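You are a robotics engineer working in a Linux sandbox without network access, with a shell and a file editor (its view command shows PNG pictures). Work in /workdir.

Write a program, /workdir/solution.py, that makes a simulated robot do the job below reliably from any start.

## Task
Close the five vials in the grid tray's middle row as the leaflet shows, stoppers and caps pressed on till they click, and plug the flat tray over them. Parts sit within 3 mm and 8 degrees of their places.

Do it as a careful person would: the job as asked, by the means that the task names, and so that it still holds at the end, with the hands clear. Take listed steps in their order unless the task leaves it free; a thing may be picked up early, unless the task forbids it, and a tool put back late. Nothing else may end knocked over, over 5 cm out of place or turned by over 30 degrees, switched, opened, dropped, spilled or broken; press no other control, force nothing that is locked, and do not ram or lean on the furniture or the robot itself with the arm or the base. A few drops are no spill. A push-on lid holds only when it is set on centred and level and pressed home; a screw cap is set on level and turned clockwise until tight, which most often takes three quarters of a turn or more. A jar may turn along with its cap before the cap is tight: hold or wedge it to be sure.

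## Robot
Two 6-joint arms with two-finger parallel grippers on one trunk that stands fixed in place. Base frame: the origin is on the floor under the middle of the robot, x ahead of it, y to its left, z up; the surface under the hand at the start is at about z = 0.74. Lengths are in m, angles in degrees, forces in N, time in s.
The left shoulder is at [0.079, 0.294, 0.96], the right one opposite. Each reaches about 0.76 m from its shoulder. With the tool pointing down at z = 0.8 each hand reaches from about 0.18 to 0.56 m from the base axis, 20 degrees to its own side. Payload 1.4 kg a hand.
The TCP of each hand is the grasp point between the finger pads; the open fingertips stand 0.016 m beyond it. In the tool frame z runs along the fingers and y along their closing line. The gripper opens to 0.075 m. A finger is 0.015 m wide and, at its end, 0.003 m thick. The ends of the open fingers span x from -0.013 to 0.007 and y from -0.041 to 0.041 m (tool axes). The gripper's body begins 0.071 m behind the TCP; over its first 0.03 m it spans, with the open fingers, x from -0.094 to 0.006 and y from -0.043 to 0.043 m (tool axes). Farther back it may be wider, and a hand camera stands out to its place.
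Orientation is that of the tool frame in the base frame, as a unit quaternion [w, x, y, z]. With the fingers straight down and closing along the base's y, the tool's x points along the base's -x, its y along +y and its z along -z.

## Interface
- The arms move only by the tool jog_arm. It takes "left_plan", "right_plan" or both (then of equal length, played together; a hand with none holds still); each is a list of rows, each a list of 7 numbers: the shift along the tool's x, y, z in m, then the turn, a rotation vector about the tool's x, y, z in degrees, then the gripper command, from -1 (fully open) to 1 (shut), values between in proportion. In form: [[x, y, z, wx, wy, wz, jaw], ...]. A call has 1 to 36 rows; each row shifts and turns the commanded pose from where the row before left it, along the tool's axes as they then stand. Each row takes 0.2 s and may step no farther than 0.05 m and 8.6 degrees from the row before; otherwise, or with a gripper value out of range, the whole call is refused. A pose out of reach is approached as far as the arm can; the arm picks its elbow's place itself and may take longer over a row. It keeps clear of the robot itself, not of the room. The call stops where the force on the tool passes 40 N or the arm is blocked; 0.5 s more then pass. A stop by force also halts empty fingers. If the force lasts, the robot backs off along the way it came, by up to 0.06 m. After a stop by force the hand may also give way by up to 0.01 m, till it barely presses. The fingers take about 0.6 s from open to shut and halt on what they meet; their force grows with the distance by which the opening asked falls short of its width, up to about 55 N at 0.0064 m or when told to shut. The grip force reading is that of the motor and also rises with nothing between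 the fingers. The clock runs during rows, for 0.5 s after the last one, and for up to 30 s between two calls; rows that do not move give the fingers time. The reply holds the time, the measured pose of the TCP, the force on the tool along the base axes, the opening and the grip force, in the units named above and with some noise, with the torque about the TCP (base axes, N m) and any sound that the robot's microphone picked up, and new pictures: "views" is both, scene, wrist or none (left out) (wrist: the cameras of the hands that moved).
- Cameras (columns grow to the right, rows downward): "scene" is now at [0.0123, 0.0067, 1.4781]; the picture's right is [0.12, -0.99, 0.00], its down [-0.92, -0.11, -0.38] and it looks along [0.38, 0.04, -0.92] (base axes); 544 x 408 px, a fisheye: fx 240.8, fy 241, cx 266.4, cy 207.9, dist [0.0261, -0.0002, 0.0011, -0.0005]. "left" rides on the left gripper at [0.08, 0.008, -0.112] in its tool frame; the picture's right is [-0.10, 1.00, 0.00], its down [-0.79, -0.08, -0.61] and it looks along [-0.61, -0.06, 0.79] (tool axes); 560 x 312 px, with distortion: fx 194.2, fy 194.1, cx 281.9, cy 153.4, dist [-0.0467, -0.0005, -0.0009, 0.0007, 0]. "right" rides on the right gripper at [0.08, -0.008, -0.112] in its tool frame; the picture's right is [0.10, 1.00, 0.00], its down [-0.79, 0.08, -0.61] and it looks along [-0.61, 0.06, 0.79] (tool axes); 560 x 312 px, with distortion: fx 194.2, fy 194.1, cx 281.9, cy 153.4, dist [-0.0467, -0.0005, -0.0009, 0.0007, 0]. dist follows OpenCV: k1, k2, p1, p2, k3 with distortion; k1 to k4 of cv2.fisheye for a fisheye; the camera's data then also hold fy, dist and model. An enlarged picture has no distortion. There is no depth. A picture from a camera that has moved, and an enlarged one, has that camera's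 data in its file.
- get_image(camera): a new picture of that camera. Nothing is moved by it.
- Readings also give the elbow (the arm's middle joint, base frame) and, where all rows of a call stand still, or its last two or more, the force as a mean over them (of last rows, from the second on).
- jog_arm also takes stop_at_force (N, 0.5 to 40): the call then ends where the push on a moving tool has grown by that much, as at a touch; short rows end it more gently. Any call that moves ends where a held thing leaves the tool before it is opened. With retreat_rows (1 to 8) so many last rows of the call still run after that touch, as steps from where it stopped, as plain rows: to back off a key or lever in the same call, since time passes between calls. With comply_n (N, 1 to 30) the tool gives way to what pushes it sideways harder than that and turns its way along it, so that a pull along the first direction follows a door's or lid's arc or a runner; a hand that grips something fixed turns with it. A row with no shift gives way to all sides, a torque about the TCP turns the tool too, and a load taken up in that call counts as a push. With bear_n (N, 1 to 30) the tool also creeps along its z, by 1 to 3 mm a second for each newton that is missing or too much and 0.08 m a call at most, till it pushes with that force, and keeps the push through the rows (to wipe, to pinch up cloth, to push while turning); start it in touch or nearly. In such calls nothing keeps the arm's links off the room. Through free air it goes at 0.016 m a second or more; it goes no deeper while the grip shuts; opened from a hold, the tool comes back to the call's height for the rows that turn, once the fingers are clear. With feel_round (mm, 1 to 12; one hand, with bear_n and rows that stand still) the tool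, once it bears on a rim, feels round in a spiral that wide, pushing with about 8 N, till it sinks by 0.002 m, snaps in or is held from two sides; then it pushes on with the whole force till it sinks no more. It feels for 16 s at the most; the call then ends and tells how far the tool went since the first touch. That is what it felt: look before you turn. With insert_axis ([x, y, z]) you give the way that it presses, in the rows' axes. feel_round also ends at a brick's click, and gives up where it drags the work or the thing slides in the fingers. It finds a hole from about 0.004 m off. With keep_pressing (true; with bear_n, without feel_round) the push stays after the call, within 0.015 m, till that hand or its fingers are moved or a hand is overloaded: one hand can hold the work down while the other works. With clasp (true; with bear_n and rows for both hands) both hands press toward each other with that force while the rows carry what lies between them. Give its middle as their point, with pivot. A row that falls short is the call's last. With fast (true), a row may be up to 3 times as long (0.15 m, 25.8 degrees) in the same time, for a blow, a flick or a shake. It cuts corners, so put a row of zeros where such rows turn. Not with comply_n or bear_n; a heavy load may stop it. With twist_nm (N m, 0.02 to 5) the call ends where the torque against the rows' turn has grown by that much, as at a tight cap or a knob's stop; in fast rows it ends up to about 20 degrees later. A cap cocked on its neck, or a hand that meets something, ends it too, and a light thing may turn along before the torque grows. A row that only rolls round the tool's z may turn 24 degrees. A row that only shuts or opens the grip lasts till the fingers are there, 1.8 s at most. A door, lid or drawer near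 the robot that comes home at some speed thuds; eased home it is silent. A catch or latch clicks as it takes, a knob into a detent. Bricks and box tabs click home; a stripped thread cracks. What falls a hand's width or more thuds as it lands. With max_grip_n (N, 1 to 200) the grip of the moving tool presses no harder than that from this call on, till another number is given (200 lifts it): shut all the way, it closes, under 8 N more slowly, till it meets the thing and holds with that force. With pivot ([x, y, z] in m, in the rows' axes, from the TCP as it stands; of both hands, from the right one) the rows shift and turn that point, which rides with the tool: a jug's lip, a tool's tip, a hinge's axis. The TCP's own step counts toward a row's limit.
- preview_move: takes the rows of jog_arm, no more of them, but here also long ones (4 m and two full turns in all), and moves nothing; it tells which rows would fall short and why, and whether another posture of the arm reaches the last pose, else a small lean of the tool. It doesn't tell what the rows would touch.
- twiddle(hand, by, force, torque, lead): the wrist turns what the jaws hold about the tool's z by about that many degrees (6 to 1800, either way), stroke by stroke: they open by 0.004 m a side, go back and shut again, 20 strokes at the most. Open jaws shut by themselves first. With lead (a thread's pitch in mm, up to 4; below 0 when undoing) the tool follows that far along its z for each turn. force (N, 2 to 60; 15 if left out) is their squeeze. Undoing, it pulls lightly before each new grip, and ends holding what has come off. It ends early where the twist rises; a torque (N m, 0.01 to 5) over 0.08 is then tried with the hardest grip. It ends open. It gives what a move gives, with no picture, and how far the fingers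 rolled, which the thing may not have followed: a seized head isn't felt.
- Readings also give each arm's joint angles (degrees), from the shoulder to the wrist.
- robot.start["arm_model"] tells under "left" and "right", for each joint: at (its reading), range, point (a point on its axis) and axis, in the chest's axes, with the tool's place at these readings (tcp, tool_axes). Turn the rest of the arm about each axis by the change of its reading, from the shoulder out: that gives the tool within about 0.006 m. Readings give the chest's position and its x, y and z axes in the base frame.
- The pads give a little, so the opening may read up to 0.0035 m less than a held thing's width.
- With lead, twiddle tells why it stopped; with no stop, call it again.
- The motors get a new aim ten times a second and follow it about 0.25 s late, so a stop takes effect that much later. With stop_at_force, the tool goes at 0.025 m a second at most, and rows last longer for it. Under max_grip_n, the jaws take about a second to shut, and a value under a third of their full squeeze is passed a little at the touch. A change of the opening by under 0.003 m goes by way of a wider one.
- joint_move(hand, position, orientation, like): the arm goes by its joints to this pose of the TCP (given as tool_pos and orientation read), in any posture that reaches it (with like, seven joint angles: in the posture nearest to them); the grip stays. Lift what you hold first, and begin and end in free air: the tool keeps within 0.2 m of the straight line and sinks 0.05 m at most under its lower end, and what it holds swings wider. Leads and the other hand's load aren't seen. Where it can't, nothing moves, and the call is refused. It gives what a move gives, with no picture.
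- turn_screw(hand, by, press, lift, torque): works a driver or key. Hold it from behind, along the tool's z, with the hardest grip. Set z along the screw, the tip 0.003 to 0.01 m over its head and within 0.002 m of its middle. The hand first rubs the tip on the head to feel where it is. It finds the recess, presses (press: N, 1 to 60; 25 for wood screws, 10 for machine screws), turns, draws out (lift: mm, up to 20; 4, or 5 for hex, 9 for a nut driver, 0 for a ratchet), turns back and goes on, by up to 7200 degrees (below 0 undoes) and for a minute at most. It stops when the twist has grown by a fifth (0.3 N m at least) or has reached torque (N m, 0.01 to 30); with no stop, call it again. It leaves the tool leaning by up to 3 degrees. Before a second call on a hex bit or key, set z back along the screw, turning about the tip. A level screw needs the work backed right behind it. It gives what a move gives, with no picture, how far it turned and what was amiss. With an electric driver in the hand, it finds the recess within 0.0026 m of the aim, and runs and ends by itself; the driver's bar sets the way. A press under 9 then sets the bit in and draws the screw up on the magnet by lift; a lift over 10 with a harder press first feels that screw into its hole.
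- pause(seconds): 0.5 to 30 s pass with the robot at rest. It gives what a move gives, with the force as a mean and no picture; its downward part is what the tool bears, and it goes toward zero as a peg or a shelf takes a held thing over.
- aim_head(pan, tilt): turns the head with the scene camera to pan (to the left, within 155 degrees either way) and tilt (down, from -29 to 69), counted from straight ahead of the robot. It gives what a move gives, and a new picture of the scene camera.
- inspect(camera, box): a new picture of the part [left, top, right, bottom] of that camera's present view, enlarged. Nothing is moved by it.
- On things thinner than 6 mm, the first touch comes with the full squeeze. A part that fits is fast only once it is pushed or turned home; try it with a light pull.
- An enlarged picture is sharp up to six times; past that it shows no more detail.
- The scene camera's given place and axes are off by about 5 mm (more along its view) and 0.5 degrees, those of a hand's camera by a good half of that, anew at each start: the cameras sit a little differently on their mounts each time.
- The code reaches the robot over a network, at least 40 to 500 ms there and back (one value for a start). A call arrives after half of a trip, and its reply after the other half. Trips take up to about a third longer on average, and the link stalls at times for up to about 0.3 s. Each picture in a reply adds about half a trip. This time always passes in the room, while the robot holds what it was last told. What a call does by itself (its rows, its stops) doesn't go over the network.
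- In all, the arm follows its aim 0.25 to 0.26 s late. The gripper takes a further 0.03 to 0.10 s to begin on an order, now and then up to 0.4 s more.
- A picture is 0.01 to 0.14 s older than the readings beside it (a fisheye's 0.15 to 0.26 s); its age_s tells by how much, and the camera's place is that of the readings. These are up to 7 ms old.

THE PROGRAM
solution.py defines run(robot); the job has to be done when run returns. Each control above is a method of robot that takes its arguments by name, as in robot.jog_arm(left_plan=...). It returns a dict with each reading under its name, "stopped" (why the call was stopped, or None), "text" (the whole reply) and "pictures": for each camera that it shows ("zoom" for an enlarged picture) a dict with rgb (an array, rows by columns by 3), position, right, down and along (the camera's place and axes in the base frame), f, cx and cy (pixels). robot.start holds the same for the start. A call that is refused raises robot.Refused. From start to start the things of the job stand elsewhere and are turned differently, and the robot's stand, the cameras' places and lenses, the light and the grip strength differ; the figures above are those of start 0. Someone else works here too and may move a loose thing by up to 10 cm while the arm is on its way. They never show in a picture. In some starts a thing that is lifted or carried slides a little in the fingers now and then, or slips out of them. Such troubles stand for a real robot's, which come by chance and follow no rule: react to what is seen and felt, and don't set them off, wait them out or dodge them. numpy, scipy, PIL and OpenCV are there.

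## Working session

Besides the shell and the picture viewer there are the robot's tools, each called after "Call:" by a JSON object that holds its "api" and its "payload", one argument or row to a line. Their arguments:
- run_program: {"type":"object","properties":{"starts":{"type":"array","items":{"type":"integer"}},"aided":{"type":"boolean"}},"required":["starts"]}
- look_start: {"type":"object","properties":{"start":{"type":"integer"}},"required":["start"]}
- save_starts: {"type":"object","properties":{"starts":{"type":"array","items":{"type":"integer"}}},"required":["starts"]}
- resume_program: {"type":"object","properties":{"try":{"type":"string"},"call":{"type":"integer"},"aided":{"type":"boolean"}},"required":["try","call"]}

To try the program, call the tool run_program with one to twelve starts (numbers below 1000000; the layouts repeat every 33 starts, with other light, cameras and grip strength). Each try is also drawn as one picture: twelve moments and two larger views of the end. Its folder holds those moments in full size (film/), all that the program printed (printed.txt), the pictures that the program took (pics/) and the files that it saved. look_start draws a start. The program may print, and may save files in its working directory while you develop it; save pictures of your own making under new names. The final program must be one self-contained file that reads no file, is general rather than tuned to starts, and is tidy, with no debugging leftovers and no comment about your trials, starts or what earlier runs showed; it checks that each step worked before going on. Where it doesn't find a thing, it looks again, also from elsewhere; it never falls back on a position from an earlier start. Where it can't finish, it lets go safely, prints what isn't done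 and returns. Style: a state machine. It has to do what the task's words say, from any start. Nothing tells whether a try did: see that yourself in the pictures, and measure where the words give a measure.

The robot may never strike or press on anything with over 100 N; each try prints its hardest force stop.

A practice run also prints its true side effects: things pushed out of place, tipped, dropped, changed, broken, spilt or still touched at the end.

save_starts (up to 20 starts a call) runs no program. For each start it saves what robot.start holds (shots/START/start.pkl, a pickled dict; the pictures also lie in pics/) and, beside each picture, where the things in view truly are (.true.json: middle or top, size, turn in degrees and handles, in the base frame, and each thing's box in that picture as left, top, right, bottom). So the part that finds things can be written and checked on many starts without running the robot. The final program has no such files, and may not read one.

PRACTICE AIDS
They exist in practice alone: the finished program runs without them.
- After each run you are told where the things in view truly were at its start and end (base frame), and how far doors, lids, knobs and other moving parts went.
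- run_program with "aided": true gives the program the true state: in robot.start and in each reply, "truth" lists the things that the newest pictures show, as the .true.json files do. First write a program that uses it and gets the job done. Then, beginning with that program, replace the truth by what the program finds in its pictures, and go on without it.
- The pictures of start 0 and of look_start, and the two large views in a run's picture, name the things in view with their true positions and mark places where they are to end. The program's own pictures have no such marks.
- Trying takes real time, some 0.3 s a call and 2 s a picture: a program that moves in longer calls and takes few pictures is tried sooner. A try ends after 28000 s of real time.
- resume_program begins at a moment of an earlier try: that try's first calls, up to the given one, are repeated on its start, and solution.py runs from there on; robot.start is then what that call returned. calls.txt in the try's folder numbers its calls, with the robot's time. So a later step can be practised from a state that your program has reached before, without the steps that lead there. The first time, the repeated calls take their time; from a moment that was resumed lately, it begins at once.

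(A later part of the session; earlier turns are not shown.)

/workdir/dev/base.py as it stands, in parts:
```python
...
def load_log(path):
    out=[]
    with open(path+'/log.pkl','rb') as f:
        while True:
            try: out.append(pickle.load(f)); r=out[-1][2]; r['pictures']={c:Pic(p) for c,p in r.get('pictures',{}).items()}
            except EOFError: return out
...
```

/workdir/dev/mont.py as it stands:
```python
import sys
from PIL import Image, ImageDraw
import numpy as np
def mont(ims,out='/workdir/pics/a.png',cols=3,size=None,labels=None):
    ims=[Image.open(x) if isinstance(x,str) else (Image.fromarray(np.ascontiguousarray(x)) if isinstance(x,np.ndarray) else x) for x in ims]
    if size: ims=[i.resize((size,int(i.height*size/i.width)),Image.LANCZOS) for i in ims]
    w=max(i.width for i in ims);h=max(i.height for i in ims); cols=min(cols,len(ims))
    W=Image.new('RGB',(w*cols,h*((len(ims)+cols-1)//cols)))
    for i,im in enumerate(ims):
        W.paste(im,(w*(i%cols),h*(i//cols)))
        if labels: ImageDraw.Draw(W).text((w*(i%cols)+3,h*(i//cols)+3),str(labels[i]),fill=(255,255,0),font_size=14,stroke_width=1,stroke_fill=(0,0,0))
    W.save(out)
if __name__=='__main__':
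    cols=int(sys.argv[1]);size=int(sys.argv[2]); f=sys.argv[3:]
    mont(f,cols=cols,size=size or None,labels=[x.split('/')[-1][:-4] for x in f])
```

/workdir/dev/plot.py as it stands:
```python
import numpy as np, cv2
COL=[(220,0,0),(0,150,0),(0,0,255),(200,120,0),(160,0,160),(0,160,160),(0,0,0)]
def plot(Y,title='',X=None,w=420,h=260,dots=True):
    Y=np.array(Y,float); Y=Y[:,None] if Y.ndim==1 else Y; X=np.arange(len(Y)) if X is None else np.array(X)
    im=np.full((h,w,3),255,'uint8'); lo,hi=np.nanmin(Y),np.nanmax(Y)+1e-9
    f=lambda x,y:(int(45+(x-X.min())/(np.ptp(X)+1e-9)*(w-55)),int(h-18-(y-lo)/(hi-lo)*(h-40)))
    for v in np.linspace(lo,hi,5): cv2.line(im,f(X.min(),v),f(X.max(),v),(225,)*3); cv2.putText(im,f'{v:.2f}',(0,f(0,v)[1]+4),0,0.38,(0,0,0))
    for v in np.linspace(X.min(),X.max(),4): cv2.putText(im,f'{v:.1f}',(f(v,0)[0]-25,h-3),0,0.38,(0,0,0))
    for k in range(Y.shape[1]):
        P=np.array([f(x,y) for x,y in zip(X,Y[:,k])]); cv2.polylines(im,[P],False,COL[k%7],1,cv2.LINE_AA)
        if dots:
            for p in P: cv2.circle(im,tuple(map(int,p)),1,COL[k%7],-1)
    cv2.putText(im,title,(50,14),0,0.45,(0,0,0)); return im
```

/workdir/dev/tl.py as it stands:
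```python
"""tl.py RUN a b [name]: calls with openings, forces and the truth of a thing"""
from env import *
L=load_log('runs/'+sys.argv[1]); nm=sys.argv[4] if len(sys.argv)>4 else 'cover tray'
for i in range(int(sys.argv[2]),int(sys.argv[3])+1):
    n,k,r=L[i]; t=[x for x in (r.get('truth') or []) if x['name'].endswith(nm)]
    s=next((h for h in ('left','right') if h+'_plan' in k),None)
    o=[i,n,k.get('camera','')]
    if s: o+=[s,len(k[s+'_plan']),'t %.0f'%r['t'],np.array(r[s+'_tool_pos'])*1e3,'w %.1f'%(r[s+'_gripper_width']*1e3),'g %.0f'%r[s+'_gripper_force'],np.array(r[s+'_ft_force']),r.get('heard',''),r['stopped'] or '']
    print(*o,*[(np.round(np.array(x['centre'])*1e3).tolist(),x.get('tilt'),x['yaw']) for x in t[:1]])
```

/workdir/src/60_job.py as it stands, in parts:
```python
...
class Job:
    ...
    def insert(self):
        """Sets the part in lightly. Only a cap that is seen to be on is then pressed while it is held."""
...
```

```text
truly, at the end (base frame, m): long white grid tray middle [0.514, -0.08, 0.754], turned 101.0 degrees; powder vial middle [0.499, 0.006, 0.776], turned 67.0 degrees; powder vial middle [0.523, -0.123, 0.776], turned 93.0 degrees; powder vial middle [0.531, -0.166, 0.776], turned -91.0 degrees; powder vial middle [0.515, -0.081, 0.776], turned 53.0 degrees; powder vial middle [0.507, -0.038, 0.776], turned -160.0 degrees; flat white cover tray middle [0.515, -0.081, 0.791], turned -79.0 degrees; blue vial cap middle [0.531, -0.166, 0.8], turned 23.0 degrees; blue vial cap middle [0.523, -0.123, 0.8], turned 84.0 degrees; blue vial cap middle [0.515, -0.081, 0.8], turned 60.0 degrees; blue vial cap middle [0.499, 0.006, 0.8], turned 42.0 degrees; blue vial cap middle [0.507, -0.038, 0.8], turned -98.0 degrees; agar dish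 middle [0.375, -0.525, 0.746], turned 90.0 degrees; agar dish middle [0.375, -0.595, 0.746], turned 90.0 degrees; agar dish middle [0.45, -0.56, 0.746], turned 90.0 degrees; agar dish middle [0.451, -0.5, 0.746], turned 89.0 degrees
                                                                                                                                                                                                                                                                                                                                                                                                                                                                                                                                                                                                                                                                                                                                                                                                                                                                                                                                                                                                                                                                                                                                                                                                                                                                                                                                                                                                                                                                                                                                                                                                                                                                                                                                                                                                                                                                                                                                                                                                                                                                                                                                                                                                                                                      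                                                                                                                                                                                                                                                              
END; [3 3 3 3 3]; True; {'pick': 16, 'insert': 17, 'press': 8, 'hand_over': 1}

start 11: the program ran to its end; ended at 1533 s after 1018 calls; force stops 0; side effects: none; picture: runs/024_start11/film.png
truly, at the start (base frame, m): long white grid tray middle [0.52, -0.02, 0.754], turned -90.0 degrees; powder vial middle [0.544, 0.177, 0.764], turned 66.0 degrees; powder vial middle [0.558, 0.29, 0.764], turned 105.0 degrees; powder vial middle [0.383, 0.203, 0.764], turned 45.0 degrees; powder vial middle [0.376, 0.085, 0.764], turned -151.0 degrees; powder vial middle [0.336, 0.3, 0.764], turned 18.0 degrees; flat white cover tray middle [0.47, -0.296, 0.779], turned -3.0 degrees; long grey stopper middle [0.533, 0.234, 0.746], turned -132.0 degrees; blue vial cap middle [0.329, -0.105, 0.747], turned -170.0 degrees; long grey stopper middle [0.428, 0.201, 0.746], turned -1.0 degrees; blue vial cap middle [0.406, -0.02, 0.747], turned 21.0 degrees; long grey stopper middle [0.336, 0.255, 0.746], turned 15.0 degrees; blue vial cap middle [0.378, -0.118, 0.747], turned 167.0 degrees; long grey stopper middle [0.303, 0.042, 0.746], turned -6.0 degrees; blue vial cap middle [0.338, -0.23, 0.747], turned -12.0 degrees; long grey stopper middle [0.368, -0.17, 0.746], turned -169.0 degrees
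truly, at the end (base frame, m): long white grid tray middle [0.52, -0.02, 0.754], turned -90.0 degrees; powder vial middle [0.521, 0.024, 0.776], turned -23.0 degrees; powder vial middle [0.521, -0.02, 0.776], turned 35.0 degrees; powder vial middle [0.521, -0.063, 0.776], turned 8.0 degrees; powder vial middle [0.521, -0.108, 0.776], turned 178.0 degrees; powder vial middle [0.521, 0.068, 0.776], turned 29.0 degrees; flat white cover tray middle [0.52, -0.02, 0.791], turned 90.0 degrees; blue vial cap middle [0.521, 0.024, 0.8], turned 133.0 degrees; blue vial cap middle [0.521, -0.108, 0.8], turned 91.0 degrees; blue vial cap middle [0.521, 0.068, 0.8], turned 112.0 degrees; long grey stopper middle [0.521, -0.063, 0.798], turned -41.0 degrees; blue vial cap middle [0.521, -0.02, 0.8], turned -21.0 degrees; agar dish middle [0.375, -0.545, 0.746], turned 90.0 degrees; agar dish middle [0.375, -0.475, 0.746], turned 90.0 degrees; agar dish middle [0.45, -0.58, 0.746], turned 90.0 degrees; agar dish middle [0.45, -0.51, 0.746], turned 90.0 degrees
                                                                                                                                                                                                                                                                                                                                                                                                                                                                                                                                                                                                                                                                                                                                                                                                                                                                                                                                                                                                                                                                                                                                                                                                                                                                                                                                                                                     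                                                                                                                                                                                                                                                                                                                                                                                                                                                                                                                                                                                                                                                                                                                                                                                                                                                                                                                                                                                                                                                                                                                                               
END; [3 3 3 3 3]; True; {'pick': 16, 'insert': 21, 'press': 5}

start 12: the program ran to its end; ended at 1244 s after 991 calls; force stops 0; side effects: none; picture: runs/024_start12/film.png
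truly, at the start (base frame, m): long white grid tray middle [0.579, -0.013, 0.754], turned 96.0 degrees; powder vial middle [0.603, 0.217, 0.764], turned 27.0 degrees; powder vial middle [0.444, 0.266, 0.764], turned -172.0 degrees; powder vial middle [0.408, -0.003, 0.764], turned 108.0 degrees; powder vial middle [0.613, 0.272, 0.764], turned 133.0 degrees; powder vial middle [0.631, 0.166, 0.764], turned 79.0 degrees; flat white cover tray middle [0.59, -0.225, 0.779], turned 0.0 degrees; long grey stopper middle [0.434, 0.357, 0.746], turned 20.0 degrees; blue vial cap middle [0.397, 0.273, 0.747], turned -139.0 degrees; long grey stopper middle [0.431, -0.051, 0.746], turned 92.0 degrees; blue vial cap middle [0.356, -0.115, 0.747], turned 132.0 degrees; long grey stopper middle [0.631, 0.334, 0.746], turned -86.0 degrees; blue vial cap middle [0.43, -0.119, 0.747], turned 20.0 degrees; long grey stopper middle [0.346, 0.006, 0.746], turned -59.0 degrees; blue vial cap middle [0.401, -0.227, 0.747], turned -124.0 degrees; long grey stopper middle [0.458, 0.195, 0.746], turned 61.0 degrees
truly, at the end (base frame, m): long white grid tray middle [0.58, -0.013, 0.754], turned 96.0 degrees; powder vial middle [0.576, 0.03, 0.776], turned 4.0 degrees; powder vial middle [0.571, 0.074, 0.776], turned -159.0 degrees; powder vial middle [0.589, -0.1, 0.776], turned 134.0 degrees; powder vial middle [0.585, -0.057, 0.776], turned 158.0 degrees; powder vial middle [0.58, -0.014, 0.776], turned 84.0 degrees; flat white cover tray middle [0.58, -0.013, 0.791], turned 96.0 degrees; blue vial cap middle [0.571, 0.074, 0.8], turned 85.0 degrees; blue vial cap middle [0.576, 0.03, 0.8], turned 146.0 degrees; blue vial cap middle [0.589, -0.1, 0.8], turned 115.0 degrees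; blue vial cap middle [0.585, -0.057, 0.8], turned -139.0 degrees; blue vial cap middle [0.58, -0.014, 0.8], turned -133.0 degrees; agar dish middle [0.425, -0.495, 0.746], turned 90.0 degrees; agar dish middle [0.425, -0.425, 0.746], turned 90.0 degrees; agar dish middle [0.5, -0.53, 0.746], turned 90.0 degrees; agar dish middle [0.5, -0.46, 0.746], turned 90.0 degrees
                                                                                                                                                                                                                                                                                                                                                                                                                                                                                                                                                                                                                                                                                                                                                                                                                                                                                                                                                                                                                                                                                                                                                                                                                                                                                                                                                                                                                                                                                                                                                                                                                                                                                                                                                                                                                                                                                                                                                                                                                                                                                                          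                                                                                                                                                                                                                                                                                                                                                                                                          
END; [3 3 3 3 3]; True; {'pick': 16, 'insert': 17, 'press': 5, 'hand_over': 1}

start 13: the program ran to its end; ended at 969 s after 922 calls; force stops 0; side effects: none; picture: runs/024_start13/film.png
truly, at the start (base frame, m): long white grid tray middle [0.547, 0.131, 0.754], turned -90.0 degrees; powder vial middle [0.454, 0.418, 0.764], turned -80.0 degrees; powder vial middle [0.354, 0.39, 0.764], turned -160.0 degrees; powder vial middle [0.56, 0.409, 0.764], turned -169.0 degrees; powder vial middle [0.607, 0.307, 0.764], turned 149.0 degrees; powder vial middle [0.501, 0.316, 0.764], turned 66.0 degrees; flat white cover tray middle [0.632, -0.095, 0.779], turned 170.0 degrees; long grey stopper middle [0.379, 0.217, 0.746], turned -59.0 degrees; blue vial cap middle [0.404, 0.278, 0.747], turned -24.0 degrees; long grey stopper middle [0.413, 0.115, 0.746], turned 39.0 degrees; blue vial cap middle [0.345, -0.036, 0.747], turned -158.0 degrees; long grey stopper middle [0.352, 0.33, 0.746], turned -95.0 degrees; blue vial cap middle [0.374, -0.104, 0.747], turned 154.0 degrees; long grey stopper middle [0.357, 0.093, 0.746], turned 102.0 degrees; blue vial cap middle [0.336, 0.266, 0.747], turned -116.0 degrees; long grey stopper middle [0.455, 0.154, 0.746], turned -11.0 degrees
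truly, at the end (base frame, m): long white grid tray middle [0.547, 0.13, 0.754], turned -90.0 degrees; powder vial middle [0.548, 0.131, 0.776], turned -180.0 degrees; powder vial middle [0.547, 0.174, 0.776], turned -160.0 degrees; powder vial middle [0.548, 0.043, 0.776], turned 152.0 degrees; powder vial middle [0.548, 0.086, 0.776], turned 98.0 degrees; powder vial middle [0.547, 0.218, 0.776], turned 90.0 degrees; flat white cover tray middle [0.632, -0.095, 0.779], turned 170.0 degrees; long grey stopper middle [0.548, 0.131, 0.798], turned 173.0 degrees; blue vial cap middle [0.404, 0.278, 0.747], turned -24.0 degrees; long grey stopper middle [0.547, 0.218, 0.798], turned -65.0 degrees; blue vial cap middle [0.345, -0.036, 0.747], turned -158.0 degrees; long grey stopper middle [0.548, 0.086, 0.798], turned 126.0 degrees; blue vial cap middle [0.374, -0.104, 0.747], turned 154.0 degrees; long grey stopper middle [0.547, 0.174, 0.798], turned 132.0 degrees; blue vial cap middle [0.336, 0.266, 0.747], turned -116.0 degrees; blue vial cap middle [0.412, 0.004, 0.747], turned -112.0 degrees
                                                                                                                                                                                                                                                                                                                                                                                                                                                                                                                                                                                                                                                                                                                                                                                                                                                                                                                                                                                                                                                                                                                                                                                                                                                                                                                                    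                                                                                                                                                                                                                                                                                                                                                                                                                                                                                                                                                                                                                                                                                                                                                                                                                                  
END; [1 2 2 2 2]; False; {'pick': 10, 'insert': 20, 'press': 6}; #711 check: ('the stopper is not in its seat'); #859 choose: ('no stopper is to be seen'); #866 choose: ('no stopper is to be seen'); #873 choose: ('no stopper is to be seen'); #880 choose: ('no stopper is to be seen'); #887 choose: ('no stopper is to be seen'); #894 choose: ('no stopper is to be seen'); #901 choose: ('no stopper is to be seen')

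start 15: the program ran to its end; ended at 1339 s after 1012 calls; force stops 0; side effects: none; picture: runs/024_start15/film.png
truly, at the start (base frame, m): long white grid tray middle [0.59, 0.139, 0.754], turned -85.0 degrees; powder vial middle [0.48, 0.286, 0.764], turned -179.0 degrees; powder vial middle [0.471, 0.385, 0.764], turned -163.0 degrees; powder vial middle [0.463, 0.168, 0.764], turned -83.0 degrees; powder vial middle [0.361, 0.266, 0.764], turned -107.0 degrees; powder vial middle [0.422, 0.344, 0.764], turned -85.0 degrees; flat white cover tray middle [0.584, -0.153, 0.779], turned -177.0 degrees; long grey stopper middle [0.437, 0.445, 0.746], turned -79.0 degrees; blue vial cap middle [0.657, -0.062, 0.747], turned 141.0 degrees; long grey stopper middle [0.349, 0.356, 0.746], turned -25.0 degrees; blue vial cap middle [0.36, 0.044, 0.747], turned 29.0 degrees; long grey stopper middle [0.551, -0.043, 0.746], turned -162.0 degrees; blue vial cap middle [0.341, 0.212, 0.747], turned -47.0 degrees; long grey stopper middle [0.358, -0.003, 0.746], turned 87.0 degrees; blue vial cap middle [0.414, 0.238, 0.747], turned -6.0 degrees; long grey stopper middle [0.422, 0.151, 0.746], turned 95.0 degrees
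truly, at the end (base frame, m): long white grid tray middle [0.591, 0.139, 0.754], turned -85.0 degrees; powder vial middle [0.596, 0.095, 0.776], turned -148.0 degrees; powder vial middle [0.584, 0.227, 0.776], turned 121.0 degrees; powder vial middle [0.588, 0.183, 0.776], turned -179.0 degrees; powder vial middle [0.6, 0.052, 0.776], turned -122.0 degrees; powder vial middle [0.592, 0.139, 0.776], turned 140.0 degrees; flat white cover tray middle [0.592, 0.139, 0.791], turned 95.0 degrees; blue vial cap middle [0.6, 0.052, 0.8], turned -154.0 degrees; blue vial cap middle [0.584, 0.227, 0.8], turned -56.0 degrees; blue vial cap middle [0.588, 0.183, 0.8], turned 177.0 degrees; blue vial cap middle [0.592, 0.139, 0.8], turned -132.0 degrees; blue vial cap middle [0.596, 0.095, 0.8], turned -150.0 degrees; agar dish middle [0.425, -0.395, 0.746], turned 90.0 degrees; agar dish middle [0.425, -0.325, 0.746], turned 90.0 degrees; agar dish middle [0.5, -0.43, 0.746], turned 90.0 degrees
                                                                                                                                                                                                                                                                                                                                                                                                                                                                                                                                                                                                                                                                                                                                                                                                                                                                                                                                                                                                                                                                                                                                                                                                                                                                                                                                                                                                                                                   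                                                                                                                                                                                                                                                                                                                                                                                                                                                                                                                                                                                                                                                                                                                                                                                                                                                                                                                                                                                                             
END; [3 3 3 3 3]; True; {'pick': 18, 'insert': 16, 'press': 5, 'set_down': 1}; #597 pick: ('the stopper is not where it was seen')

start 17: the program ran to its end; ended at 1220 s after 952 calls; force stops 0; side effects: none; picture: runs/024_start17/film.png
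truly, at the start (base frame, m): long white grid tray middle [0.54, 0.156, 0.754], turned -87.0 degrees; powder vial middle [0.449, 0.429, 0.764], turned -42.0 degrees; powder vial middle [0.554, 0.353, 0.764], turned -36.0 degrees; powder vial middle [0.307, 0.345, 0.764], turned 100.0 degrees; powder vial middle [0.386, 0.198, 0.764], turned -5.0 degrees; powder vial middle [0.332, 0.068, 0.764], turned -58.0 degrees; flat white cover tray middle [0.54, -0.175, 0.779], turned 0.0 degrees; long grey stopper middle [0.428, 0.363, 0.746], turned -100.0 degrees; blue vial cap middle [0.353, -0.161, 0.747], turned -155.0 degrees; long grey stopper middle [0.353, 0.266, 0.746], turned 24.0 degrees; blue vial cap middle [0.332, -0.047, 0.747], turned 27.0 degrees; long grey stopper middle [0.324, 0.205, 0.746], turned -70.0 degrees; blue vial cap middle [0.31, 0.15, 0.747], turned -37.0 degrees; long grey stopper middle [0.485, 0.377, 0.746], turned 16.0 degrees; blue vial cap middle [0.532, -0.08, 0.747], turned -44.0 degrees; long grey stopper middle [0.57, -0.029, 0.746], turned 26.0 degrees
truly, at the end (base frame, m): long white grid tray middle [0.541, 0.156, 0.754], turned -87.0 degrees; powder vial middle [0.539, 0.199, 0.776], turned -71.0 degrees; powder vial middle [0.537, 0.243, 0.776], turned -44.0 degrees; powder vial middle [0.543, 0.111, 0.776], turned 120.0 degrees; powder vial middle [0.541, 0.155, 0.776], turned 67.0 degrees; powder vial middle [0.545, 0.068, 0.776], turned -78.0 degrees; flat white cover tray middle [0.541, 0.156, 0.791], turned 93.0 degrees; agar dish middle [0.375, -0.445, 0.746], turned 90.0 degrees; agar dish middle [0.375, -0.375, 0.746], turned 90.0 degrees; agar dish middle [0.45, -0.48, 0.746], turned 90.0 degrees; agar dish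 middle [0.45, -0.41, 0.746], turned 90.0 degrees; sampler base middle [0.513, -0.64, 0.756], turned -90.0 degrees; agar dish middle [0.45, -0.34, 0.746], turned 90.0 degrees
                                                                                                                                                                                                                                                                                                                                                                                                                                                                                                                                                                                                                                                                                                                                                                                                                                                                                                                                                                                                                                                                                                                                                                                                                                                                                                                                                                                                                                                                                                                                                                                                                                                                                                                                                                                                                                                                                                                                                                                                                                                                                                                                                                                                                                                                                                                 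                                                                                        
END; [3 3 3 3 3]; True; {'pick': 17, 'insert': 16, 'press': 5, 'hand_over': 2}; #116 pick: ('the vial is not where it was seen'); #900 hand_over: ('the cover is not where it should be')

start 18: the program ran to its end; ended at 1203 s after 979 calls; force stops 0; side effects: none; picture: runs/024_start18/film.png
truly, at the start (base frame, m): long white grid tray middle [0.51, 0.04, 0.754], turned -93.0 degrees; powder vial middle [0.611, 0.064, 0.764], turned 167.0 degrees; powder vial middle [0.38, 0.223, 0.764], turned 159.0 degrees; powder vial middle [0.381, 0.318, 0.764], turned -102.0 degrees; powder vial middle [0.521, 0.279, 0.764], turned 151.0 degrees; powder vial middle [0.501, 0.214, 0.764], turned -64.0 degrees; flat white cover tray middle [0.567, -0.211, 0.779], turned 165.0 degrees; long grey stopper middle [0.322, 0.016, 0.746], turned -31.0 degrees; blue vial cap middle [0.324, 0.188, 0.747], turned -160.0 degrees; long grey stopper middle [0.274, 0.136, 0.746], turned -138.0 degrees; blue vial cap middle [0.342, 0.063, 0.747], turned -117.0 degrees; long grey stopper middle [0.389, 0.138, 0.746], turned 79.0 degrees; long grey stopper middle [0.612, 0.133, 0.746], turned -147.0 degrees; blue vial cap middle [0.369, -0.022, 0.747], turned -96.0 degrees; long grey stopper middle [0.277, 0.243, 0.746], turned 7.0 degrees; blue vial cap middle [0.394, -0.123, 0.747], turned 50.0 degrees
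truly, at the end (base frame, m): long white grid tray middle [0.51, 0.04, 0.754], turned -92.0 degrees; powder vial middle [0.515, 0.128, 0.776], turned 119.0 degrees; powder vial middle [0.507, -0.047, 0.776], turned 168.0 degrees; powder vial middle [0.511, 0.04, 0.776], turned -91.0 degrees; powder vial middle [0.513, 0.084, 0.776], turned 56.0 degrees; powder vial middle [0.509, -0.003, 0.776], turned -24.0 degrees; flat white cover tray middle [0.51, 0.04, 0.791], turned -92.0 degrees; blue vial cap middle [0.509, -0.003, 0.8], turned -132.0 degrees; blue vial cap middle [0.515, 0.128, 0.8], turned -95.0 degrees; blue vial cap middle [0.507, -0.047, 0.8], turned -81.0 degrees; blue vial cap middle [0.513, 0.084, 0.8], turned 172.0 degrees; blue vial cap middle [0.511, 0.04, 0.8], turned 8.0 degrees; agar dish middle [0.375, -0.495, 0.746], turned 90.0 degrees; agar dish middle [0.375, -0.425, 0.746], turned 90.0 degrees; agar dish middle [0.45, -0.53, 0.746], turned 90.0 degrees; agar dish middle [0.45, -0.46, 0.746], turned 90.0 degrees
                                                                                                                                                                                                                                                                                                                                                                                                                                                                                                                                                                                                                                                                                                                                                                                                                                                                                                                                                                                                                                                                                                                                                                                                                                                                                                                                                                                           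                                                                                                                                                                                                                                                                                                                                                                                                                                                                                                                                                                                                                                                                                                                                                                                                                                                                                                                                                                                                                                                                                                                                         
END; [3 3 3 3 3]; True; {'pick': 16, 'insert': 18, 'press': 6}

start 19: the program ran to its end; ended at 1149 s after 865 calls; force stops 0; side effects: none; picture: runs/024_start19/film.png
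truly, at the start (base frame, m): long white grid tray middle [0.62, -0.07, 0.754], turned -90.0 degrees; powder vial middle [0.691, 0.165, 0.764], turned -35.0 degrees; powder vial middle [0.516, 0.018, 0.764], turned 48.0 degrees; powder vial middle [0.451, 0.186, 0.764], turned 120.0 degrees; powder vial middle [0.583, 0.261, 0.764], turned 135.0 degrees; powder vial middle [0.604, 0.184, 0.764], turned -11.0 degrees; flat white cover tray middle [0.563, -0.419, 0.774], turned 175.0 degrees; blue vial cap middle [0.443, 0.016, 0.747], turned 71.0 degrees; long grey stopper middle [0.517, -0.1, 0.746], turned 66.0 degrees; blue vial cap middle [0.406, -0.094, 0.747], turned 66.0 degrees; blue vial cap middle [0.437, 0.072, 0.747], turned -12.0 degrees; long grey stopper middle [0.39, -0.173, 0.746], turned -1.0 degrees; blue vial cap middle [0.425, -0.219, 0.747], turned -27.0 degrees; long grey stopper middle [0.499, -0.147, 0.746], turned 178.0 degrees; blue vial cap middle [0.624, -0.241, 0.747], turned 3.0 degrees
truly, at the end (base frame, m): long white grid tray middle [0.621, -0.07, 0.754], turned -90.0 degrees; powder vial middle [0.621, -0.114, 0.776], turned -48.0 degrees; powder vial middle [0.622, -0.158, 0.776], turned 33.0 degrees; powder vial middle [0.622, -0.026, 0.776], turned 109.0 degrees; powder vial middle [0.621, -0.07, 0.776], turned 172.0 degrees; powder vial middle [0.622, 0.018, 0.776], turned -56.0 degrees; flat white cover tray middle [0.563, -0.419, 0.774], turned 175.0 degrees; long grey stopper middle [0.622, 0.018, 0.798], turned -123.0 degrees; blue vial cap middle [0.443, 0.016, 0.747], turned 71.0 degrees; long grey stopper middle [0.622, -0.158, 0.798], turned 127.0 degrees; blue vial cap middle [0.406, -0.094, 0.747], turned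 66.0 degrees; long grey stopper middle [0.715, 0.005, 0.746], turned 103.0 degrees; blue vial cap middle [0.437, 0.072, 0.747], turned -12.0 degrees; long grey stopper middle [0.621, -0.07, 0.798], turned 60.0 degrees; blue vial cap middle [0.425, -0.219, 0.747], turned -27.0 degrees; long grey stopper middle [0.621, -0.114, 0.798], turned -175.0 degrees
                                                                                                                                                                                                                                                                                                                                                                                                                                                                                                                                                                                                                                                                                                                                                                                                                                                                                                                                                                                                                                                                                                                                                                                                                                                                                                                                                                                                                                                                                                                                                                                                                                                                                                                                                                                                                                                                                                                                                                                                                                                                 
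END; [2 2 2 1 2]; False; {'pick': 11, 'insert': 13, 'set_down': 2, 'press': 4}; #290 insert: ('the grid tray is not where it was seen'); #802 choose: ('no way is found to move the stopper'); #809 choose: ('no way is found to move the stopper'); #816 choose: ('no way is found to move the stopper'); #823 choose: ('no way is found to move the stopper'); #830 choose: ('no way is found to move the stopper'); #837 choose: ('no way is found to move the stopper'); #844 choose: ('no way is found to move the stopper')
```

```bash
cd /workdir
awk '/^#5[0-9][0-9] |^#6[0-9][0-9] /{f=1} f' runs/024_start13/printed.txt | sed -n '/CHOOSE stopper \[1 2 . . 2\]/,$p' | grep -v ' tray \[.*tilt' | cut -c1-330 | awk '/^#7[2-9][0-9]/{exit} 1' | tail -75
```

```text
(no output)
```

```bash
cd /workdir && grep -n -E 'plan|seen|SET_DOWN' runs/024_start19/printed.txt | cut -c1-200 | head -40; grep -B12 -A8 'grid tray is not' runs/024_start19/printed.txt | head -30| cut -c1-330
```

```text
2:   seen [5, 5, 5, 1] tray [611.7 -71.3 768. ] 89.7
12:   seen [5, 5, 5, 1] tray [611.7 -71.3 768. ] 89.7
23:   seen [5, 5, 5, 1] tray [611.7 -71.3 768. ] 89.7
26:   plan right seat 0 cost 1.5 part [507.3  17.3 740. ] tilt 0 slant 35 [-6.6  0.  38.3] [ 37.  53. -11.  15.  -8.  11.] [ 15.  56. -20.  20.  -2.   1.]
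47:   seen [4, 5, 5, 1] tray [611.7 -71.3 768. ] 89.7
49:   plan left seat 4 cost 1.7 part [597.8 184.3 740. ] tilt 0 slant 40 [-7.1  0.  37.9] [-17.  51.  -7.  10.  22. -32.] [-26.  62. -31.  17.  -3.   1.]
70:   seen [3, 5, 5, 1] tray [611.9 -71.4 768. ] 89.6
72:   plan right seat 3 cost 1.9 part [444.  186.8 740. ] tilt 0 slant 42 [-7.3  0.  37.7] [ 51.  63. -28.  12.   0.  -2.] [ 24.  63. -30.  16.  12. -15.]
93:   seen [2, 5, 5, 1] tray [611.9 -71.4 768. ] 89.6
95:   plan left seat 1 cost 2.8 part [577.3 262.6 740. ] tilt 0 slant 55 [-8.2  0.  36.1] [  4.  43.  21. -26. -28.  19.] [-36.  72. -41.   2.  -4.   0.]
112:insert: the grid tray is not where it was seen
115:   seen [1, 5, 5, 1] tray [612.2 -71.7 768. ] 89.5
117:   plan left seat table cost 6.4 part [ 611.8 -115.7  752. ] tilt 0 slant 56 [-8.1  0.1 36.2] [-36.  72. -39.  -0.  -5.   1.] [-40.  48.  14. -28. -17.   9.]
118:#301 t=404 SET_DOWN vial [1 0 0 1 1]
122:   seen [2, 5, 5, 1] tray [612.2 -71.7 768. ] 89.5
124:   plan right seat 2 cost 2.0 part [459.9 -95.3 740. ] tilt 0 slant 42 [-7.3  0.  37.7] [ 34.  37.  23.  -2. -27.  32.] [ 16.  65. -35.  27.  29. -38.]
145:   seen [1, 5, 5, 1] tray [612.2 -71.6 768. ] 89.5
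147:   plan left seat table cost 5.7 part [683.7 165.4 740. ] tilt 0 slant 42 [-7.3  0.  37.7] [-12.  67. -35.  14.   1.  -4.] [-41.  48.   2.  -2.  13. -18.]
152:#399 t=543 SET_DOWN vial [1 0 1 1 1]
156:   seen [1, 5, 5, 1] tray [612.3 -71.6 768. ] 89.5
158:   plan right seat 1 cost 2.2 part [497.8 -46.7 740. ] tilt 0 slant 45 [-7.4  0.  37.4] [ 35.  44.  12.  -4. -23.  24.] [ 21.  55. -12.   5. -14.  13.]
179:   seen [0, 5, 5, 1] tray [612.7 -71.6 768. ] 89.6
181:   plan right seat 0 cost 0.6 part [ 508.3 -101.8  740. ] tilt 0 slant 40 [-6.6  0.  22.4] [ 30.  47.   5.  10. -29.  40.] [  9.  56. -25.  27.  26. -37.]
205:   seen [0, 4, 5, 1] tray [612.7 -71.6 768. ] 89.6
207:   plan left seat 4 cost 0.7 part [656.2 216.1 740. ] tilt 0 slant 42 [-6.8  0.  22.2] [ -7.  59. -16.   3.  -2.  -0.] [-23.  62. -34.  21. -19.  19.]
249:   seen [0, 3, 5, 1] tray [612.8 -71.6 768. ] 89.6
251:   plan right seat 1 cost 0.8 part [ 490.4 -148.6  740. ] tilt 0 slant 35 [-6.1  0.  22.8] [ 24.  42.  13.   9. -23.  36.] [ 20.  59. -32.  30. -11.  14.]
275:   seen [0, 2, 5, 1] tray [612.8 -71.6 768. ] 89.6
277:   plan right seat 2 cost 0.9 part [ 381.7 -174.9  740. ] tilt 0 slant 40 [-6.6  0.  22.4] [ 33.  33.  29.  23. -39.  78.] [ 25.  60. -31.  25. -15.  17.]
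310:   seen [0, 1, 5, 1] tray [612.8 -71.6 768. ] 89.6
315:   seen [0, 1, 5, 1] tray [612.8 -71.6 768. ] 89.6
320:   seen [0, 1, 5, 1] tray [612.8 -71.6 768. ] 89.6
325:   seen [0, 1, 5, 1] tray [612.8 -71.6 768. ] 89.6
330:   seen [0, 1, 5, 1] tray [612.8 -71.6 768. ] 89.6
335:   seen [0, 1, 5, 1] tray [612.8 -71.6 768. ] 89.6
340:   seen [0, 1, 5, 1] tray [612.8 -71.6 768. ] 89.6
345:   seen [0, 1, 5, 1] tray [612.8 -71.6 768. ] 89.6
350:   seen [0, 1, 5, 1] tray [612.8 -71.6 768. ] 89.6
355:   seen [0, 1, 5, 1] tray [612.8 -71.6 768. ] 89.6
357:   plan right seat 2 cost 0.9 part [ 381.7 -174.9  740. ] tilt 0 slant 40 [-6.6  0.  22.4] [ 33.  33.  29.  23. -39.  78.] [ 25.  60. -31.  25. -15.  17.]
#244 t=349 CARRY vial [1 0 0 1 1]
    #246 held [-0.1  0.   0. ] [ 0.4  0.5 -0. ] tilt 0.6 0.79 252
    #247 tray [ 0.5 -0.5 -0.9] [-0.3 -0.2  0.1] tilt 0.4 0.96 125
#247 t=355 ALIGN vial [1 0 0 1 1]
    #249 held [ 0.1 -0.   0. ] [-0.1 -0.1  0.1] tilt 0.6 0.81 258
    #250 tray [0.  0.3 0.4] [ 0.1  0.3 -0. ] tilt 0.3 0.81 208
    #254 held [ 0. -0. -0.] [ 0.1  0.1 -0. ] tilt 0.3 0.81 257
    #255 tray [-0.3 -0.5  0. ] [-0.   0.  -0.1] tilt 0.3 0.84 213
#255 t=362 INSERT vial [1 0 0 1 1]
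    lower (-0.3 0.9 20.1|3) (-0.7 -0.4 16.5|2) (0.0 -0.1 15.9|2) (0.6 0.3 14.5|3) (0.4 -0.1 12.8|3) (0.6 -0.2 11.5|2) (0.4 0.4 9.5|3) (0.1 0.4 7.8|3) (-0.2 0.3 5.2|2) (0.1 -0.5 3.0|2) (0.2 0.5 -0.0|4) (0.8 0.4 -0.2|2) (0.7 0.7 -0.5|4) (2.2 0.3 -0.8|5) (4.1 0.3 -0.5|5) (4.4 0.9 -0.5|4) (4.6 0.9 -0.6|5) (4.7 -0.5 -0.5|3) (4.5 0.7 
    #289 held [ 0.  -0.2  0.2] [0.2 0.3 0.1] tilt 9.6 0.41 130
    #290 tray [ 2.  -8.6  8.1] [ 0.4 -0.3  0.9] tilt 0.2 0.1 24
insert: the grid tray is not where it was seen
#290 t=388 RECOVER vial [1 0 0 1 1]
#292 t=392 SURVEY vial [1 0 0 1 1]
   seen [1, 5, 5, 1] tray [612.2 -71.7 768. ] 89.5
#301 t=404 CHOOSE vial [1 0 0 1 1]
   plan left seat table cost 6.4 part [ 611.8 -115.7  752. ] tilt 0 slant 56 [-8.1  0.1 36.2] [-36.  72. -39.  -0.  -5.   1.] [-40.  48.  14. -28. -17.   9.]
#301 t=404 SET_DOWN vial [1 0 0 1 1]
    #304 held [-0.5  0.6  0. ] [1.3 0.9 0. ] tilt 2.3 0.81 264
    lower (-0.1 -0.4 12.2|3) (-0.2 0.0 8.8|3) (0.1 0.2 7.8|4) (-0.2 0.2 5.6|4) (-0.2 -0.6 2.3|3) (-0.4 -0.0 0.5|3) (0.8 0.8 -0.7|4) (1.9 0.5 -0.9|4) (2.2 0.3 -1.2|4) (2.5 1.2 -1.2|6) (2.3 0.9 -1.4|5) (2.2 0.8 -1.5|7) turn 2.3 w 22.8
--
#851 t=966 SURVEY stopper [2 2 2 1 2]
   seen [0, 1, 5, 1] tray [612.8 -71.6 768. ] 89.6
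#858 t=966 CHOOSE stopper [2 2 2 1 2]
choose: no way is found to move the stopper
#858 t=966 RECOVER stopper [2 2 2 1 2]
#858 t=966 SURVEY stopper [2 2 2 1 2]
   seen [0, 1, 5, 1] tray [612.8 -71.6 768. ] 89.6
#865 t=966 CHOOSE stopper [2 2 2 1 2]
```

```bash
cd /workdir && grep -A1 '#255 t=362 INSERT' runs/024_start19/printed.txt; n=$(grep -n 'not in its seat' runs/024_start13/printed.txt | head -1 | cut -d: -f1); head -$n runs/024_start13/printed.txt | tac | awk '{print} /CHOOSE/{exit}' | tac | grep -v ' tray \[.*tilt' | cut -c1-360; python3 dev/tl.py 024_start19 1 1 'x' >/dev/null; python3 - <<'EOF'
import sys; sys.path.insert(0,'/workdir/dev')
from env import *
L=load_log('runs/024_start19')
for i in (1,2,3,4,5,6,7,600,801):
    print(i,[t['centre'] for t in L[i][2].get('truth',[]) if 'stopper' in t['name']])
ims=[[r for n,k,r in L if n=='inspect' and k['camera']=='scene'][-2]['pictures']['zoom']['rgb']]
L=load_log('runs/024_start13')
R=[r for n,k,r in L if n=='inspect' and k['camera']=='scene']
ims+=[R[-2]['pictures']['zoom']['rgb'],R[-3]['pictures']['zoom']['rgb']]
mont(ims,cols=3,size=544)
EOF
```

```text
#255 t=362 INSERT vial [1 0 0 1 1]
    lower (-0.3 0.9 20.1|3) (-0.7 -0.4 16.5|2) (0.0 -0.1 15.9|2) (0.6 0.3 14.5|3) (0.4 -0.1 12.8|3) (0.6 -0.2 11.5|2) (0.4 0.4 9.5|3) (0.1 0.4 7.8|3) (-0.2 0.3 5.2|2) (0.1 -0.5 3.0|2) (0.2 0.5 -0.0|4) (0.8 0.4 -0.2|2) (0.7 0.7 -0.5|4) (2.2 0.3 -0.8|5) (4.1 0.3 -0.5|5) (4.4 0.9 -0.5|4) (4.6 0.9 -0.6|5) (4.7 -0.5 -0.5|3) (4.5 0.7 -0.6|3) (4.4 0.6 -0.4|2) (4.0 0.2 -0.1|2) (3.9 0.5 -0.3|2) (3.8 0.6 -0.5|2) (3.9 0.2 -0.8|1) (3.1 -0.0 -0.7|0) (2.7 0.6 -0.9|2) (2.7 0.6 -1.4|4) (2.5 0.8 -1.6|3) (2.6 0.3 -1.9|6) (1.8 0.7 -2.1|3) (2.2 0.2 -2.5|6) (2.0 0.5 -2.8|5) (1.8 0.5 -3.4|8) turn 10.1 w 22.9
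#559 t=649 CHOOSE stopper [1 1 1 2 2]
   plan left seat 2 cost 0.4 part [460.7 154.9 740. ] tilt 0 slant 30 [-5.6  0.  23.1] [-22.  36.  23.   6.  11. -19.] [-14.  54. -24.  46. -25.  52.]
#559 t=649 PICK stopper [1 1 1 2 2]
    #561 resting [ 0.9 -1.3 -1. ] [-0.  0. -0.] tilt 0.0 0.95 106
    #565 resting [ 0.1 -0.5 -0.1] [0.1 0.2 0. ] tilt 0.2 0.96 111
    #575 held [1.5 0.4 2.5] [-0.   1.1 -0.1] tilt 1.3 0.86 65
#576 t=676 CARRY stopper [1 1 1 2 2]
    #578 held [ 0.3 -0.6 -0.3] [-1.1 -0.5  0. ] tilt 1.5 0.89 67
#579 t=682 ALIGN stopper [1 1 1 2 2]
    #581 held [ 0.2 -0.5 -0.3] [-1.1 -0.4 -0.1] tilt 1.5 0.95 70
    #587 held [ 0.1 -0.4 -0.2] [-0.2 -0.   0. ] tilt 1.0 0.92 69
#588 t=688 INSERT stopper [1 1 1 2 2]
    lower (0.9 -1.2 13.5|1) (-0.2 -0.7 12.0|1) (-0.7 -2.0 9.9|2) (-0.2 -0.9 8.1|3) (0.2 -0.9 7.9|5) (-0.3 -0.1 7.2|7) turn 0.3 w 17.5
    #595 held [ 0.2 -0.5 -0.3] [-0.7 -0.3 -0. ] tilt 1.4 0.92 69
#597 t=694 ALIGN stopper [1 1 1 2 2]
    #599 held [ 0.  -0.2 -0.1] [ 0.2  0.1 -0. ] tilt 0.4 0.89 68
    #602 held [ 0.1 -0.3 -0.2] [-0.9 -0.3 -0.1] tilt 1.2 0.87 66
#603 t=697 INSERT stopper [1 1 1 2 2]
    lower (0.5 -0.5 13.0|-1) (0.1 -0.3 12.7|0) (-0.0 -0.4 12.3|2) (-0.7 -1.8 8.4|0) (-0.1 -0.1 7.8|2) (-0.3 0.3 6.7|1) (1.2 0.8 5.9|4) (1.2 0.4 5.5|6) turn 0.6 w 17.5
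    #612 held [-0.  -0.1 -0.1] [0.5 0.2 0. ] tilt 0.7 0.87 65
#614 t=705 ALIGN stopper [1 1 1 2 2]
    #616 held [ 0.1 -0.2 -0.2] [-0.1 -0.1 -0.1] tilt 0.7 0.85 64
    #625 held [ 0.1 -0.3 -0.2] [-0.5 -0.  -0.2] tilt 0.5 0.78 58
#626 t=714 INSERT stopper [1 1 1 2 2]
    lower (-0.4 -0.8 15.1|2) (0.6 -0.9 14.2|1) (0.7 0.4 13.9|2) (1.0 0.4 12.6|3) (-0.4 -0.5 8.4|1) (0.0 0.5 7.4|2) (0.2 0.6 6.6|3) (1.0 0.3 6.4|6) P(0.8 -0.1 5.5|10) turn 0.6 w 17.5
    #636 held [-0.  -0.1 -0.1] [ 0.4  0.2 -0.1] tilt 0.7 0.77 57
#638 t=722 ALIGN stopper [1 1 1 2 2]
    #640 held [ 0.  -0.1 -0. ] [-0.1  0.1 -0. ] tilt 1.0 0.73 54
    #649 held [ 0.  -0.1 -0.1] [-0.1  0.   0. ] tilt 0.3 0.74 55
#650 t=731 INSERT stopper [1 1 1 2 2]
    lower (0.2 2.0 15.5|1) (-0.2 0.8 13.7|2) (-0.1 0.8 12.0|2) (-0.4 0.2 9.9|2) (0.9 0.4 9.0|2) (0.0 -0.3 6.6|2) (0.3 0.0 5.8|5) (0.9 -0.5 5.7|10) turn 0.6 w 17.5
    #659 held [ 0.  -0.1 -0.1] [ 0.1  0.  -0.1] tilt 0.5 0.72 53
#661 t=739 ALIGN stopper [1 1 1 2 2]
    #663 held [ 0.2 -0.4 -0.2] [-0.8 -0.2 -0.1] tilt 1.2 0.72 53
    #672 held [ 0.  -0.1 -0.1] [-0.   0.1 -0.1] tilt 0.4 0.68 50
#673 t=748 INSERT stopper [1 1 1 2 2]
    lower (-0.7 0.7 13.8|0) (-1.1 0.3 12.1|1) (0.1 1.1 11.9|2) (0.8 0.8 10.8|3) (-0.4 -0.4 8.2|2) (0.5 0.4 7.7|3) (-0.2 -0.4 5.5|3) (-0.1 -0.2 5.0|6) P(-0.3 0.5 4.6|7) P(0.1 -0.4 3.5|11) turn 0.3 w 17.5
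    #684 held [ 0.2 -0.1  0. ] [ 0.   0.  -0.1] tilt 0.5 0.71 53
#687 t=760 PRESS stopper [1 1 1 2 2]
    lower P(-1.6 -0.9 9.4|14) P(-1.5 -0.7 8.8|14) P(-1.6 -0.8 7.9|19) turn 0.8 w 4.9
#702 t=774 CHECK stopper [1 1 1 2 2]
    #705 seated [ 3.5 -0.5  0.3] [ 0.3 -0.3  0. ] tilt 0.4 0.22 17
    #708 seated [ 2.8  0.5 -4.4] [1.2 0.9 0. ] tilt 1.2 0.36 28
    #711 seated [-1.7 -1.4  0.1] [ 1.2  0.2 -0. ] tilt 0.9 0.2 15
check: the stopper is not in its seat
1 [[0.517, -0.1, 0.746], [0.39, -0.173, 0.746], [0.499, -0.147, 0.746]]
2 [[0.517, -0.1, 0.746], [0.39, -0.173, 0.746], [0.499, -0.147, 0.746]]
3 [[0.517, -0.1, 0.746], [0.39, -0.173, 0.746], [0.499, -0.147, 0.746]]
4 [[0.517, -0.1, 0.746], [0.39, -0.173, 0.746], [0.499, -0.147, 0.746]]
5 [[0.517, -0.1, 0.746], [0.39, -0.173, 0.746], [0.499, -0.147, 0.746]]
6 [[0.517, -0.1, 0.746], [0.39, -0.173, 0.746], [0.499, -0.147, 0.746]]
7 [[0.662, 0.215, 0.746], [0.517, -0.1, 0.746], [0.39, -0.173, 0.746], [0.499, -0.147, 0.746]]
600 [[0.622, 0.017, 0.804], [0.622, -0.158, 0.798], [0.715, 0.005, 0.746], [0.39, -0.173, 0.746], [0.499, -0.147, 0.746]]
801 [[0.622, 0.018, 0.798], [0.622, -0.158, 0.798], [0.715, 0.005, 0.746], [0.621, -0.07, 0.798], [0.621, -0.114, 0.798]]
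```

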